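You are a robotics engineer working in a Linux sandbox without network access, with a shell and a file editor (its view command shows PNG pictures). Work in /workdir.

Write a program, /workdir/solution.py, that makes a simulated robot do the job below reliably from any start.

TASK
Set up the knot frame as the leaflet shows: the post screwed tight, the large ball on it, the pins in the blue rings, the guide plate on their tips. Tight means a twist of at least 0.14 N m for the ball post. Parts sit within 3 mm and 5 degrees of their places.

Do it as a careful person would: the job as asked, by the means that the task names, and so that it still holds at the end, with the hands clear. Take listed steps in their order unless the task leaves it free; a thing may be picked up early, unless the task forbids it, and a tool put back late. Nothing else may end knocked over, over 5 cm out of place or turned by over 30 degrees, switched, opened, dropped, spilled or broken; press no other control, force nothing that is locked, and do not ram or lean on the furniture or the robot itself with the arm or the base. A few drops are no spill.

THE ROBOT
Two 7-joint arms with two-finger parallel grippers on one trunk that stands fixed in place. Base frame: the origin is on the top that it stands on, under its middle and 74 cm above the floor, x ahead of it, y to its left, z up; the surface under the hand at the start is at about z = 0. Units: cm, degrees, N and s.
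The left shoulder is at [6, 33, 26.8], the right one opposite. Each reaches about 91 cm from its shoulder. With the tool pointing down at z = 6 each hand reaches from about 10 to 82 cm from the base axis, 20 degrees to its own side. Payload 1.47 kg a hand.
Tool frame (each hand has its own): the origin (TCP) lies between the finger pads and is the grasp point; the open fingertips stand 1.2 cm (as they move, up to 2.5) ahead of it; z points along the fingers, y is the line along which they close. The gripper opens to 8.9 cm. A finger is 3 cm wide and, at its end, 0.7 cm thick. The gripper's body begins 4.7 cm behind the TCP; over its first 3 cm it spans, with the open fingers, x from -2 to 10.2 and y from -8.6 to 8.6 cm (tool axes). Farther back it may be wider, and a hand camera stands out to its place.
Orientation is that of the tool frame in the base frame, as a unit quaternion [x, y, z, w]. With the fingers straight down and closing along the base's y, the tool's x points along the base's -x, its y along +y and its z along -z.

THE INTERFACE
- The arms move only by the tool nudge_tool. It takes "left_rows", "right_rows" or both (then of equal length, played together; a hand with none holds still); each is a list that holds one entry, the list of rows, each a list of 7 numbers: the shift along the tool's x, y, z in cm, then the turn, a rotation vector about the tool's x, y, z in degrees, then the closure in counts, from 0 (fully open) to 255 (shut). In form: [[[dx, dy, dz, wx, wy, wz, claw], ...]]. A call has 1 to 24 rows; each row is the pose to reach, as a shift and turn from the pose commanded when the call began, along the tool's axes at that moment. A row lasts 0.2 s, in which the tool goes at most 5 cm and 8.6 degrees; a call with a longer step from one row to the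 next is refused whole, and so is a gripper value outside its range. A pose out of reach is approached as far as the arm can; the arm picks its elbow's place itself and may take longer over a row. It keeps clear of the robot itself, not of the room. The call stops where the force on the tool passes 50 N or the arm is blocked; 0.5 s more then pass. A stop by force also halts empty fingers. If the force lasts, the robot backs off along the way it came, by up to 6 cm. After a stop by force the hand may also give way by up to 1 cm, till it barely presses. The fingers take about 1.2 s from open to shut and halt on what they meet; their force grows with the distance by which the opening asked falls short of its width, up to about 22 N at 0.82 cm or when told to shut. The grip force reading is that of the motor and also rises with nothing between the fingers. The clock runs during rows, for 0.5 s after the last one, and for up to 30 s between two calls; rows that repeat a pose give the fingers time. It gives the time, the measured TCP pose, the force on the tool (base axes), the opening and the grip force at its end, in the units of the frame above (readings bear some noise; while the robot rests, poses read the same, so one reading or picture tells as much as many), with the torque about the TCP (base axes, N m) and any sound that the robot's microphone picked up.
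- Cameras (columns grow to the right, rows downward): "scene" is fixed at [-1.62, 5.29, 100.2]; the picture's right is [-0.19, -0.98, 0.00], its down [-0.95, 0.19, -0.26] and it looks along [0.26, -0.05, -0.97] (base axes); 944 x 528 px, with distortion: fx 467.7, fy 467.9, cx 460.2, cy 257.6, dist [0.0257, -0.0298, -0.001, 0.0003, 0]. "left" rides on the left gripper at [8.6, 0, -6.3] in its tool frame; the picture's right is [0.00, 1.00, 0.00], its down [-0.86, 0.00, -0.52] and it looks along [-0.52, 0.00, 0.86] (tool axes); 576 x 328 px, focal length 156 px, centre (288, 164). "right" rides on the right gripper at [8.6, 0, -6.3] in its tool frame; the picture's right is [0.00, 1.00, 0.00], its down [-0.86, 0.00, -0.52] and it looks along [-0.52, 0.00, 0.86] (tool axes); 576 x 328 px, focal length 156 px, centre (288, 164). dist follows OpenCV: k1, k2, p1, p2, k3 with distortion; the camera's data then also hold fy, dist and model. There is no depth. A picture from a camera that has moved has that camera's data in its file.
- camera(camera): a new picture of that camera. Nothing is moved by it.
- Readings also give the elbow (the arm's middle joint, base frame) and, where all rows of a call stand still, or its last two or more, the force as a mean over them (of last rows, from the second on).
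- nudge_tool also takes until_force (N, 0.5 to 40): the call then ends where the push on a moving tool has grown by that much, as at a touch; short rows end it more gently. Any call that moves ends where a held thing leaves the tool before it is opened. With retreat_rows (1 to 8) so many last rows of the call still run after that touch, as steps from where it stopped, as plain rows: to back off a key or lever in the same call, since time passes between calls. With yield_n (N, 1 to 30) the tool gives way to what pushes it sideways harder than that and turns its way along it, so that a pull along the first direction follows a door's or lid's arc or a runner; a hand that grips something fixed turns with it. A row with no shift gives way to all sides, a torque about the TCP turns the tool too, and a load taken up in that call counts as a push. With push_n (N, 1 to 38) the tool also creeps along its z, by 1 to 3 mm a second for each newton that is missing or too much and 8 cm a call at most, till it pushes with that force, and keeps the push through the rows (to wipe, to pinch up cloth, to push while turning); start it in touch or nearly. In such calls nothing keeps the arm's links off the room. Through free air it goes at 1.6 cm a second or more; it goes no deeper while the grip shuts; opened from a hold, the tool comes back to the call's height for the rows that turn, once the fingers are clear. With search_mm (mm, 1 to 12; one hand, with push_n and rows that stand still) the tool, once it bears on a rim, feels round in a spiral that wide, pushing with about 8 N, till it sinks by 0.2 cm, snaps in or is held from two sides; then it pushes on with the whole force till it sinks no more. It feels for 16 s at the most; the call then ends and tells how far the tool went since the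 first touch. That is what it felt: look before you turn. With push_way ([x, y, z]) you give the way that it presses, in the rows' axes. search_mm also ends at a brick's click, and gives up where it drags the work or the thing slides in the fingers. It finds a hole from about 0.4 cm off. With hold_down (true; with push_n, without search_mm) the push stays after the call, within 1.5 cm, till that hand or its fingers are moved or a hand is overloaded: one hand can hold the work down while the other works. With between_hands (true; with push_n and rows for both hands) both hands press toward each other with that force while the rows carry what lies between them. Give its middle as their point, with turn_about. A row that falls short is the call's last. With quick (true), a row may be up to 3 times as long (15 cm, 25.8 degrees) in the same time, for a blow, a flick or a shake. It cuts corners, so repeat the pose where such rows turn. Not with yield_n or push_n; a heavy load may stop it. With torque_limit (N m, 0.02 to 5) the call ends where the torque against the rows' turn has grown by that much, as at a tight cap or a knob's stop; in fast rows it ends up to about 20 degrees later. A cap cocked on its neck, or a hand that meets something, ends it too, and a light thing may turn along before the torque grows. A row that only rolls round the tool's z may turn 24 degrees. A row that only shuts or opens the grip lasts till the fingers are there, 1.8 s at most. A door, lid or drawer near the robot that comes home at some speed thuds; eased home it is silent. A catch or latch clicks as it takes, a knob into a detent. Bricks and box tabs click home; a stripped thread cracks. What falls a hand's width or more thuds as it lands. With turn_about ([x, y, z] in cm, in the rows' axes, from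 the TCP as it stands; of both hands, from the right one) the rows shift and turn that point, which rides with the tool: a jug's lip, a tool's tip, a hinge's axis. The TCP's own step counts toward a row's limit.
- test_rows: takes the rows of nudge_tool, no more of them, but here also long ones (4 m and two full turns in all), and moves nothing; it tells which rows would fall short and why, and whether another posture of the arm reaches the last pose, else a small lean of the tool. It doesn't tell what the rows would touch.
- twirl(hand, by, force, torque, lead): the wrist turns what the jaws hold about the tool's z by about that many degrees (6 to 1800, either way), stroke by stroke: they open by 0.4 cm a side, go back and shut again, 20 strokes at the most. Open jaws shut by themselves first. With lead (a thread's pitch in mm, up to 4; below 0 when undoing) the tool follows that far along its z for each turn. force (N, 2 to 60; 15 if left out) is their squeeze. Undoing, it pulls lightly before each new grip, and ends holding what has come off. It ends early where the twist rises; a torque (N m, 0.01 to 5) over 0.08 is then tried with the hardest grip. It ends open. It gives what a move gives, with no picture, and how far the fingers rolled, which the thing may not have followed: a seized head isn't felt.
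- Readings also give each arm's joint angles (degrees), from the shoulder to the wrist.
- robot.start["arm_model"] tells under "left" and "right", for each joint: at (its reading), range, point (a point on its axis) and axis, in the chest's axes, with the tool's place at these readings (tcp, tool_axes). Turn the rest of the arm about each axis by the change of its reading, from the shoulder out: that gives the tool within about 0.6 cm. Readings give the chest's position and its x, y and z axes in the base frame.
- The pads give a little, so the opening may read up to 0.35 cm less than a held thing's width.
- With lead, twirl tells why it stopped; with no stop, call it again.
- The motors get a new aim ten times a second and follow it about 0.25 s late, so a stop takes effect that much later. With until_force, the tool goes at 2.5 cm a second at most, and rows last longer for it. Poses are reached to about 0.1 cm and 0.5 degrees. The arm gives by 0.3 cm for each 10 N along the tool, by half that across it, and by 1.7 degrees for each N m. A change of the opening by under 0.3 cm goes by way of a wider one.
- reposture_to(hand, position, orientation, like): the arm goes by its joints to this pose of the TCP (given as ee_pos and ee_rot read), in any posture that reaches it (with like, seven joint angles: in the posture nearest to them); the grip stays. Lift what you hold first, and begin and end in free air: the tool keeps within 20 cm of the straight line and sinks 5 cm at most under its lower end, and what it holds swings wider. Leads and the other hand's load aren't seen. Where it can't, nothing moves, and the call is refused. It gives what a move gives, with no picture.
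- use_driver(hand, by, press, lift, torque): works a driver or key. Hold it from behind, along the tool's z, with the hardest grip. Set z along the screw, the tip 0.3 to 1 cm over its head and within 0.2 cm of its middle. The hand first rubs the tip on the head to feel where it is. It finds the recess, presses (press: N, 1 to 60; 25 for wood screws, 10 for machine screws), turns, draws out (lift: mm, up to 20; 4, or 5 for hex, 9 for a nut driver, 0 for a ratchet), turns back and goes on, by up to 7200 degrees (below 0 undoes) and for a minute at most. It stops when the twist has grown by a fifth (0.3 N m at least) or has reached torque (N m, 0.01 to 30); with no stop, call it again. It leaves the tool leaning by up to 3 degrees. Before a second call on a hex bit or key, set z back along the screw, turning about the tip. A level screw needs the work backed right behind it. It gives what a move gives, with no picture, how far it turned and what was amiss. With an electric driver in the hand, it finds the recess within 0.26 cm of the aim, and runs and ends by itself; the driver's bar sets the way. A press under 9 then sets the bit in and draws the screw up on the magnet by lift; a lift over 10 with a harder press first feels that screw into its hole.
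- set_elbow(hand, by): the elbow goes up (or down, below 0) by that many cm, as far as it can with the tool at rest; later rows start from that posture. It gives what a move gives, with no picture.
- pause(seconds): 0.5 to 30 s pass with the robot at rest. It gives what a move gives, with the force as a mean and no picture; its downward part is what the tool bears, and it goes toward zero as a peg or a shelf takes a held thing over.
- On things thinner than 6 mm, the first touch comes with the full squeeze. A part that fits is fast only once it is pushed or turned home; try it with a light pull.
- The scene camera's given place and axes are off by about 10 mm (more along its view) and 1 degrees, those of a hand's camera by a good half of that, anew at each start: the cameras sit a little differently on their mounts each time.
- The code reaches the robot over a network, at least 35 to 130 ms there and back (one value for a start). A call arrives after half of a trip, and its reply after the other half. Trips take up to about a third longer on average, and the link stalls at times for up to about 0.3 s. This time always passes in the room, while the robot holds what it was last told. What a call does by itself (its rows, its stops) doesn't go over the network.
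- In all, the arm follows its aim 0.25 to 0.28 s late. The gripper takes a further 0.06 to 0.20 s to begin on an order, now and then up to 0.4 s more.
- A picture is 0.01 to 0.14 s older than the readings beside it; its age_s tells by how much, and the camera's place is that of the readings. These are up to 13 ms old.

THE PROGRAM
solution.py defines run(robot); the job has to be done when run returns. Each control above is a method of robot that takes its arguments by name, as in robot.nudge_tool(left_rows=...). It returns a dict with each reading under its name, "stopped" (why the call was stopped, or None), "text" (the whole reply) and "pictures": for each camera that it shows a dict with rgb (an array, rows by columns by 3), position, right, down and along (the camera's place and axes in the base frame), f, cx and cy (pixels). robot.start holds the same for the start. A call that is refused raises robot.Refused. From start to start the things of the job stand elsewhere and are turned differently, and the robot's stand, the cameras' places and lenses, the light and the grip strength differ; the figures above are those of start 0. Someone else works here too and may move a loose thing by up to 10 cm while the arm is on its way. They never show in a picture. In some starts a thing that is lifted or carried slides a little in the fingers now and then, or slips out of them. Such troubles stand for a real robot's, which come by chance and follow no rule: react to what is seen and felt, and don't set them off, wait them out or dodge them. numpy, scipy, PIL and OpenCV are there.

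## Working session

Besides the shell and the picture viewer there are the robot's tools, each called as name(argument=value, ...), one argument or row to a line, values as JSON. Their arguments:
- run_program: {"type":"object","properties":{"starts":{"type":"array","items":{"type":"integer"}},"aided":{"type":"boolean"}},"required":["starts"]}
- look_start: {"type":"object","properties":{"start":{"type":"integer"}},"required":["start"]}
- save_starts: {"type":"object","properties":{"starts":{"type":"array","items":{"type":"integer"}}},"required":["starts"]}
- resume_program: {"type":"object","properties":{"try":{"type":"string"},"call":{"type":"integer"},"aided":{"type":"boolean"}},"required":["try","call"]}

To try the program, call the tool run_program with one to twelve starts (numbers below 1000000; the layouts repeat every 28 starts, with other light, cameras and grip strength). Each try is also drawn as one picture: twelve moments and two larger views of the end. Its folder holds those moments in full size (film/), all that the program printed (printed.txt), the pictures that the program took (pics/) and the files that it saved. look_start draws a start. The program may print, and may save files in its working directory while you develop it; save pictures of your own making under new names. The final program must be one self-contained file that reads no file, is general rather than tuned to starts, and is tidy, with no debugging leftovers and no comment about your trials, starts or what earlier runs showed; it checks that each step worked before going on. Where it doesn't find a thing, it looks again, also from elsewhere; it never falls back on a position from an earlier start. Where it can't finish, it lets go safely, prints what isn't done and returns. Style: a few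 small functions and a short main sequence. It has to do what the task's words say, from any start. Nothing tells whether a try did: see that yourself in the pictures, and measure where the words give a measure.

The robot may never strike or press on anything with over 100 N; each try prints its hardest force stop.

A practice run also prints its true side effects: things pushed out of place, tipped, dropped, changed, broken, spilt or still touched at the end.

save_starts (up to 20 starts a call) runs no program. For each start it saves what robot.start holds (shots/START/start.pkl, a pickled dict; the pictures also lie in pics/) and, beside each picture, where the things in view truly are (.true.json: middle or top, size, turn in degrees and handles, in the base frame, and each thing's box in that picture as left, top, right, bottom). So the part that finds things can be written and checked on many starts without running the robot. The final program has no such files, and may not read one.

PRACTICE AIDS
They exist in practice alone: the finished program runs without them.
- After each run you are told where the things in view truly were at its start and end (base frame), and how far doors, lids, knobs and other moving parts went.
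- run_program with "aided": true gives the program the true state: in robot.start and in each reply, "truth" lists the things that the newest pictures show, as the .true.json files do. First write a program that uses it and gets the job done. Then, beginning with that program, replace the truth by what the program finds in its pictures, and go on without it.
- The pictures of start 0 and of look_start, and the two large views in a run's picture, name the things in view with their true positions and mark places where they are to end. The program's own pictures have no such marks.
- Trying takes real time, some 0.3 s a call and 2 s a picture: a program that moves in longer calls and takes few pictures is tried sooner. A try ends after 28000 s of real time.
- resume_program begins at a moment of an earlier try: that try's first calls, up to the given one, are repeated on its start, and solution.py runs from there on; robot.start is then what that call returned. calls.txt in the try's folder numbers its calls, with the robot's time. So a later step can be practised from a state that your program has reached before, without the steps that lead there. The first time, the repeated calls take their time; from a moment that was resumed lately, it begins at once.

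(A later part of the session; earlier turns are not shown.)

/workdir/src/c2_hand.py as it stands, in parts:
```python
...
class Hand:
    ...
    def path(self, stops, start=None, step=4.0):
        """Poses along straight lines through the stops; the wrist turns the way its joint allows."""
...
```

View /workdir/runs/042_start222/film.png

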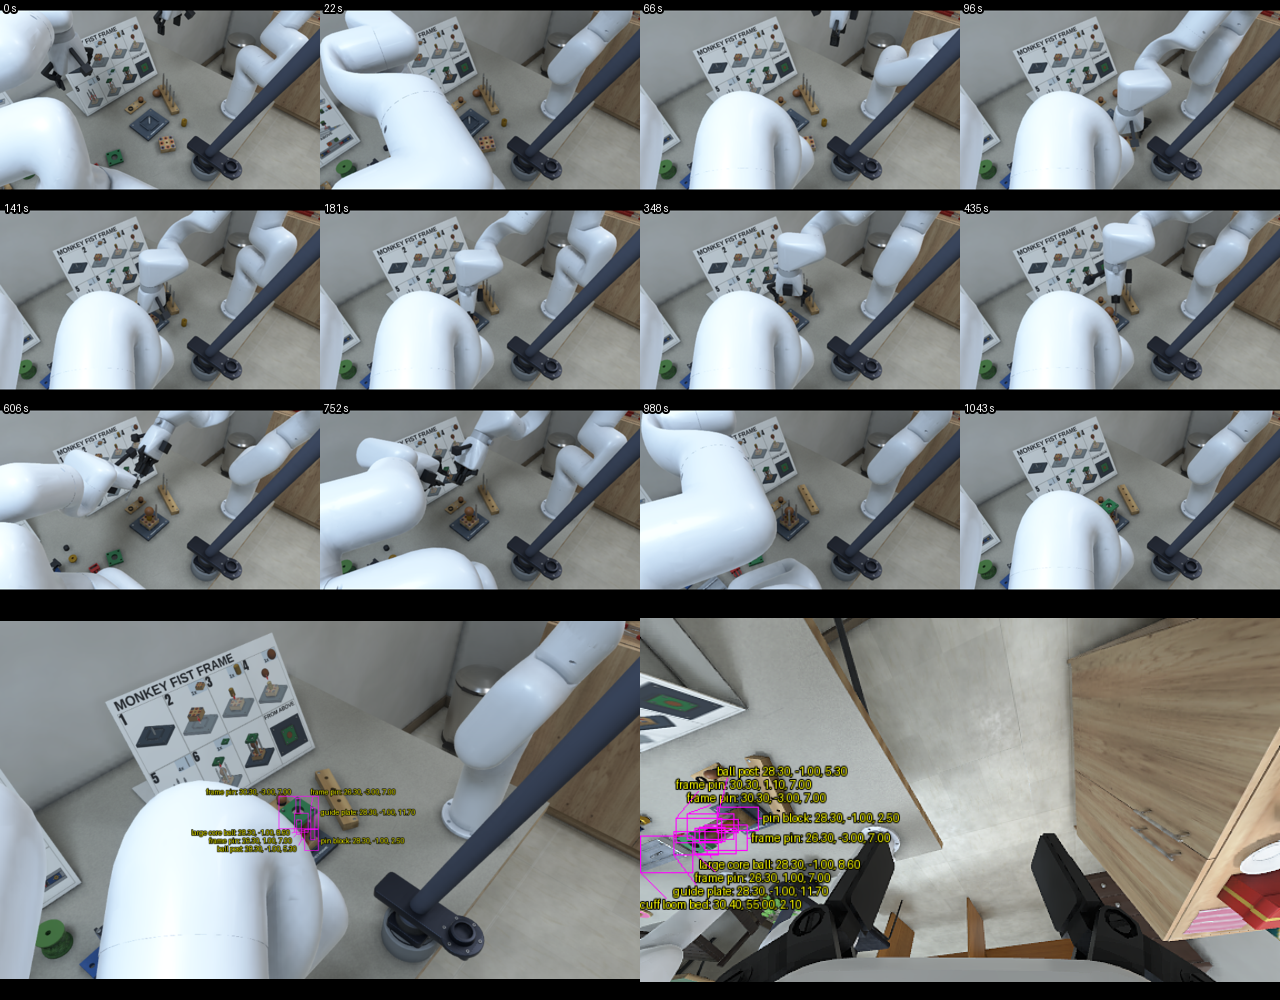

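```bash
cd /workdir && python3 - <<'E'
import cv2,numpy as np
ims=[cv2.imread(f'runs/042_start222/film/{n}.png') for n in('08_606s','09_752s')]
print(ims[0].shape)
h,w=ims[0].shape[:2]
cv2.imwrite('o.png',np.hstack([cv2.resize(i[int(.05*h):int(.75*h),int(.25*w):int(.65*w)],None,fx=700/(.4*w),fy=700/(.4*w),interpolation=cv2.INTER_CUBIC) for i in ims]))
E
awk '$2>470 && $2<850 {printf "%s:%s:%s ", $1,$2,substr($4,1,3)}' runs/042_start222/calls.txt; ls runs/042_start222/pics | grep png | tr '\n' ' '
```

```text
(400, 640, 3)
207:470.8:nud 208:472.8:nud 209:474.2:nud 210:474.4:cam 211:477.8:nud 212:477.9:cam 213:481.0:nud 214:481.1:cam 215:483.1:nud 216:485.1:nud 217:485.3:tes 218:490.8:nud 219:493.4:nud 220:493.5:tes 221:496.9:nud 222:502.2:nud 223:505.0:nud 224:506.4:nud 225:508.4:nud 226:511.2:nud 227:512.6:nud 228:514.5:nud 229:517.1:nud 230:518.5:nud 231:520.6:nud 232:523.4:nud 233:524.8:nud 234:526.7:nud 235:529.5:nud 236:531.0:nud 237:531.1:tes 238:536.5:nud 239:538.2:nud 240:543.6:nud 241:545.8:nud 242:547.8:nud 243:553.0:nud 244:554.8:nud 245:556.4:nud 246:558.2:nud 247:558.4:tes 248:559.8:nud 249:561.2:nud 250:562.6:nud 251:566.0:nud 252:567.8:nud 253:569.6:nud 254:571.0:nud 255:572.9:nud 256:574.7:nud 257:576.1:nud 258:577.9:nud 259:579.5:nud 260:580.9:nud 261:582.7:nud 262:584.5:nud 263:586.0:nud 264:587.6:nud 265:589.2:nud 266:590.6:nud 267:592.4:nud 268:594.2:nud 269:595.6:nud 270:597.6:nud 271:599.5:nud 272:600.9:nud 273:602.7:nud 274:604.5:nud 275:605.9:nud 276:607.5:nud 277:609.3:nud 278:610.7:nud 279:612.8:nud 280:614.4:nud 281:614.5:tes 282:618.5:nud 283:619.8:rep 284:624.0:nud 285:624.2:tes 286:630.3:nud 287:635.1:nud 288:635.2:tes 289:637.8:nud 290:640.3:nud 291:641.9:nud 292:643.5:nud 293:645.1:nud 294:646.8:nud 295:646.9:tes 296:652.3:nud 297:653.5:rep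 298:653.7:tes 299:659.1:nud 300:660.3:nud 301:662.3:nud 302:662.4:cam 303:662.6:tes 304:667.4:nud 305:667.5:cam 306:667.6:tes 307:671.8:nud 308:671.9:cam 309:672.1:tes 310:675.7:nud 311:677.1:rep 312:681.3:nud 313:685.5:nud 314:685.6:tes 315:689.2:nud 316:691.4:nud 317:691.5:cam 318:691.7:tes 319:695.9:nud 320:696.0:cam 321:696.2:tes 322:700.4:nud 323:700.5:cam 324:703.0:tes 325:705.8:nud 326:705.9:cam 327:706.1:tes 328:711.5:nud 329:711.6:cam 330:711.8:tes 331:717.2:nud 332:717.3:cam 333:717.7:tes 334:717.8:tes 335:718.0:tes 336:722.8:nud 337:724.8:nud 338:726.2:nud 339:726.3:cam 340:729.7:nud 341:729.8:cam 342:732.9:nud 343:733.0:cam 344:734.8:nud 345:736.8:nud 346:736.9:tes 347:741.4:nud 348:746.2:nud 349:748.2:nud 350:751.6:nud 351:753.2:nud 352:755.0:nud 353:756.4:nud 354:758.0:nud 355:759.9:nud 356:761.3:nud 357:763.1:nud 358:764.7:nud 359:766.1:nud 360:767.9:nud 361:769.5:nud 362:771.0:nud 363:772.8:nud 364:774.4:nud 365:775.8:nud 366:777.6:nud 367:779.2:nud 368:781.3:nud 369:783.1:nud 370:784.8:nud 371:786.6:nud 372:786.7:tes 373:790.9:nud 374:792.0:rep 375:796.2:nud 376:796.3:tes 377:801.7:nud 378:803.5:nud 379:803.7:tes 380:807.3:nud 381:812.3:nud 382:814.9:nud 383:816.3:nud 384:819.7:nud 385:821.4:nud 386:823.0:nud 387:823.1:tes 388:827.7:nud 389:829.9:nud 390:830.0:cam 391:830.2:tes 392:835.0:nud 393:835.1:cam 394:835.2:tes 395:839.4:nud 396:839.5:cam 397:839.9:tes 398:840.0:tes 399:840.1:tes 400:843.7:nud 401:845.7:nud 402:847.1:nud 403:847.2:cam 000_left.png 000_right.png 000_scene.png 011_left.png 014_left.png 016_left.png 020_left.png 023_left.png 027_left.png 037_right.png 040_right.png 042_right.png 046_right.png 049_right.png 053_right.png 061_right.png 064_right.png 066_right.png 071_right.png 075_right.png 093_right.png 096_right.png 100_right.png 108_right.png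 110_right.png 112_right.png 116_right.png 119_right.png 131_right.png 134_right.png 138_right.png 143_right.png 146_right.png 148_right.png 159_right.png 162_right.png 166_right.png 173_right.png 175_right.png 177_right.png 182_right.png 186_right.png 196_right.png 199_right.png 202_right.png 211_right.png 213_right.png 215_right.png 230_right.png 233_right.png 237_right.png 245_right.png 247_right.png 249_right.png 343_left.png 346_left.png 350_left.png 359_right.png 362_right.png 365_right.png 368_right.png 372_right.png 375_right.png 382_right.png 384_right.png 386_right.png 435_left.png 439_left.png 442_left.png 449_left.png 451_left.png 453_left.png 468_left.png 471_left.png 474_left.png 487_right.png 489_right.png 491_right.png 507_right.png 510_right.png 513_right.png 526_left.png 528_left.png 530_left.png 533_left.png 536_left.png 546_left.png 549_left.png 553_left.png 
```

View /workdir/o.png

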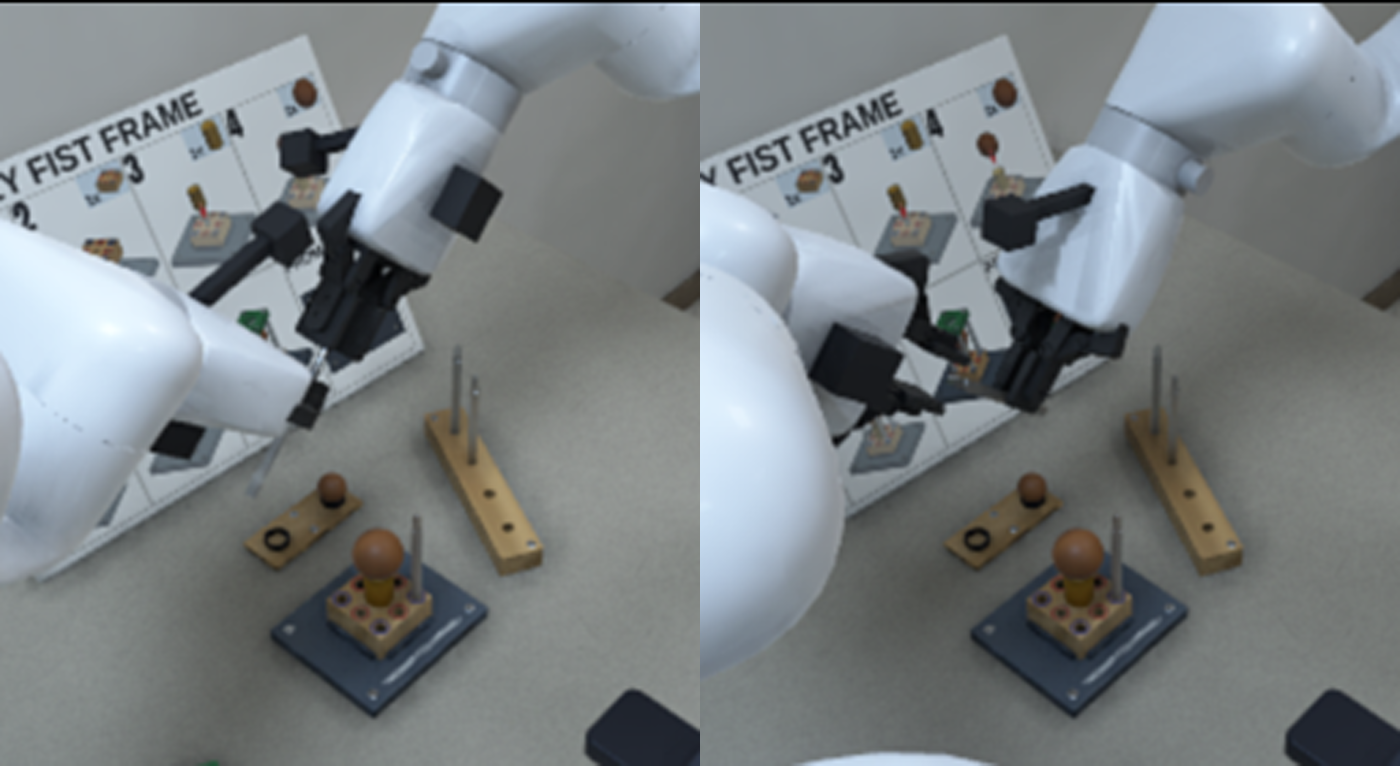

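```bash
cd /workdir && ls runs/042_start214/film && ls runs/042_start214/pics | grep png | sed -n 18,48p | tr '\n' ' ' && python3 - <<'E'
import cv2,numpy as np,glob,os
f=sorted(glob.glob('runs/042_start214/pics/*.png'))[23:39]
ims=[]
for p in f:
    i=cv2.resize(cv2.imread(p),(400,228)); cv2.putText(i,os.path.basename(p)[:-4],(3,14),0,.5,(0,255,255),1); ims.append(i)
cv2.imwrite('o.png',np.vstack([np.hstack(ims[k:k+4]) for k in range(0,16,4)]))
E
```

```text
00_0s.png
01_38s.png
02_63s.png
03_104s.png
04_156s.png
05_195s.png
06_283s.png
07_359s.png
08_564s.png
09_777s.png
10_861s.png
11_957s.png
067_right.png 072_right.png 075_right.png 093_right.png 096_right.png 100_right.png 108_right.png 110_right.png 113_right.png 116_right.png 129_right.png 132_right.png 136_right.png 145_left.png 148_left.png 152_left.png 155_left.png 158_left.png 162_left.png 181_right.png 183_right.png 185_right.png 188_right.png 193_right.png 208_left.png 212_left.png 215_left.png 218_left.png 221_left.png 225_left.png 228_left.png 
```

View /workdir/o.png

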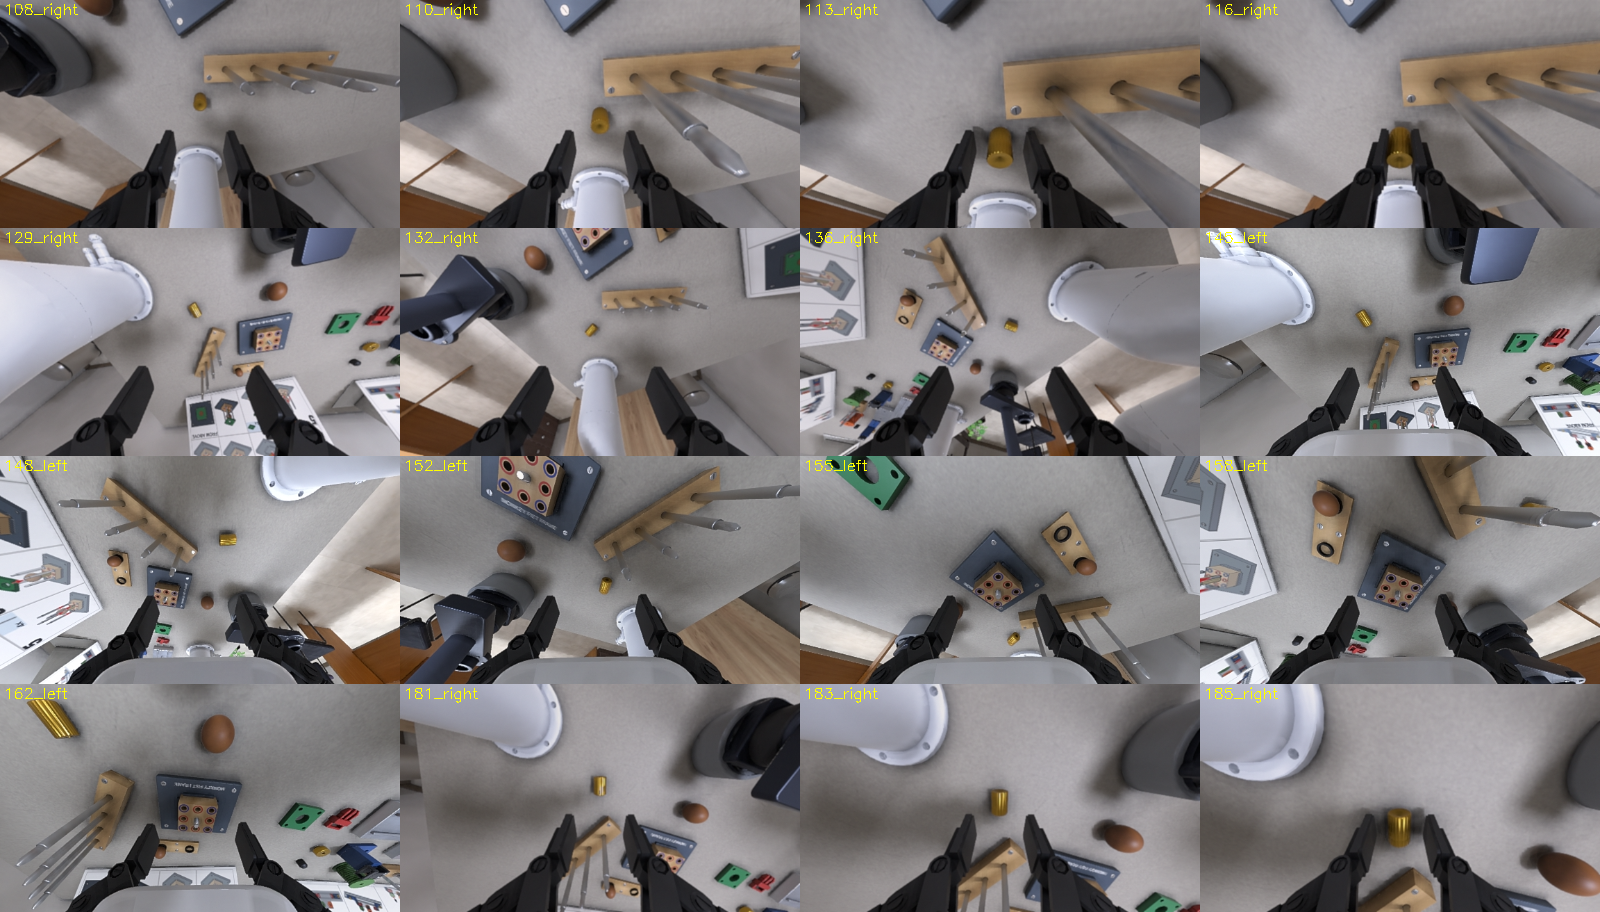

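```bash
cd /workdir && python3 - <<'E'
import cv2,numpy as np,glob,os
rows=[]
for s,idx in ((213,(3,21,22,23,24,26)),(217,(3,13,15,16,17,19)),(218,(3,13,15,16,17,19))):
    f=sorted(glob.glob(f'runs/042_start{s}/pics/*.png')); ims=[]
    for k in idx:
        i=cv2.resize(cv2.imread(f[k]),(330,188)); cv2.putText(i,f'{s} '+os.path.basename(f[k])[:-4],(3,14),0,.5,(0,255,255),1); ims.append(i)
    rows.append(np.hstack(ims))
cv2.imwrite('o.png',np.vstack(rows))
E
cmp solution.py runs/042_start212/solution.py && echo same-file
```

```text
same-file
```

View /workdir/o.png

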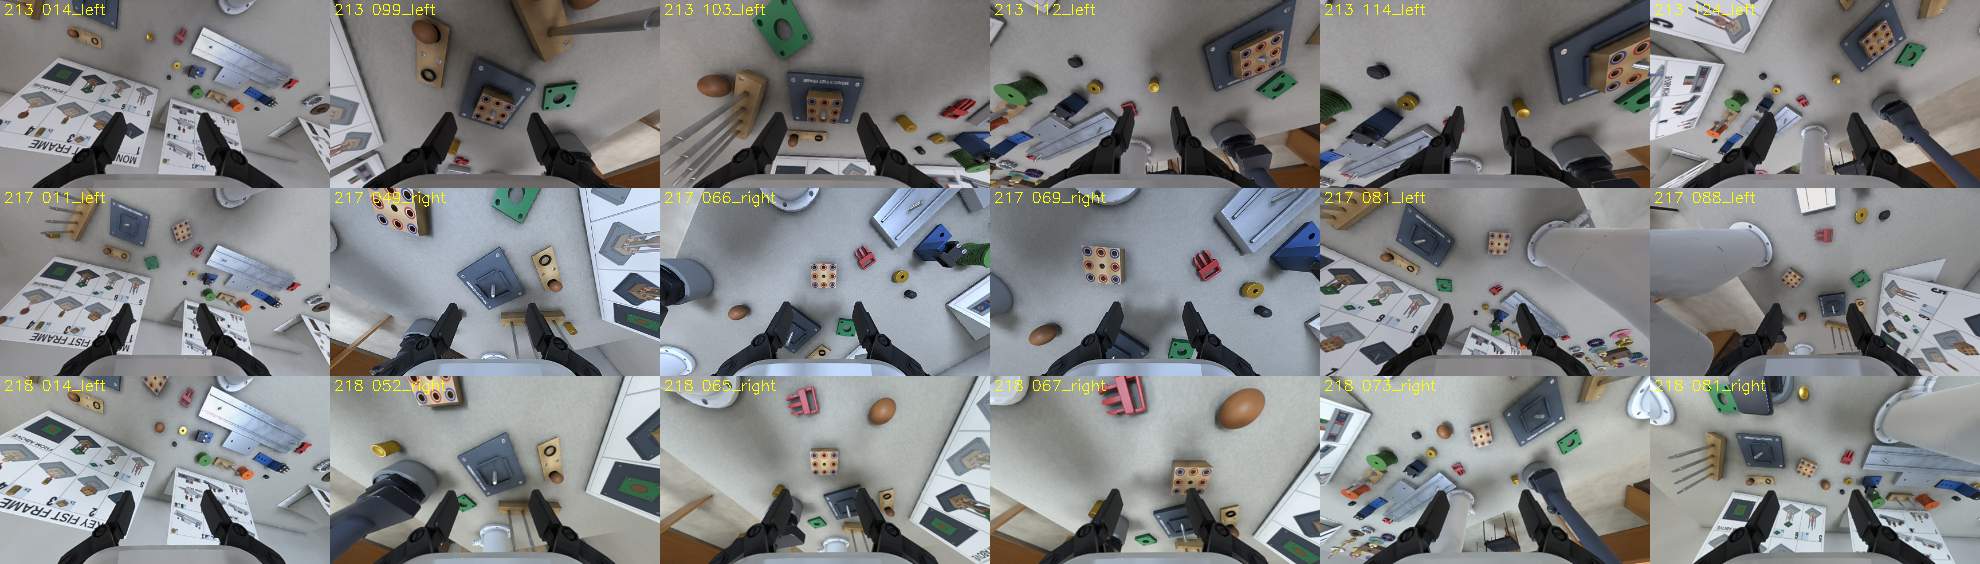

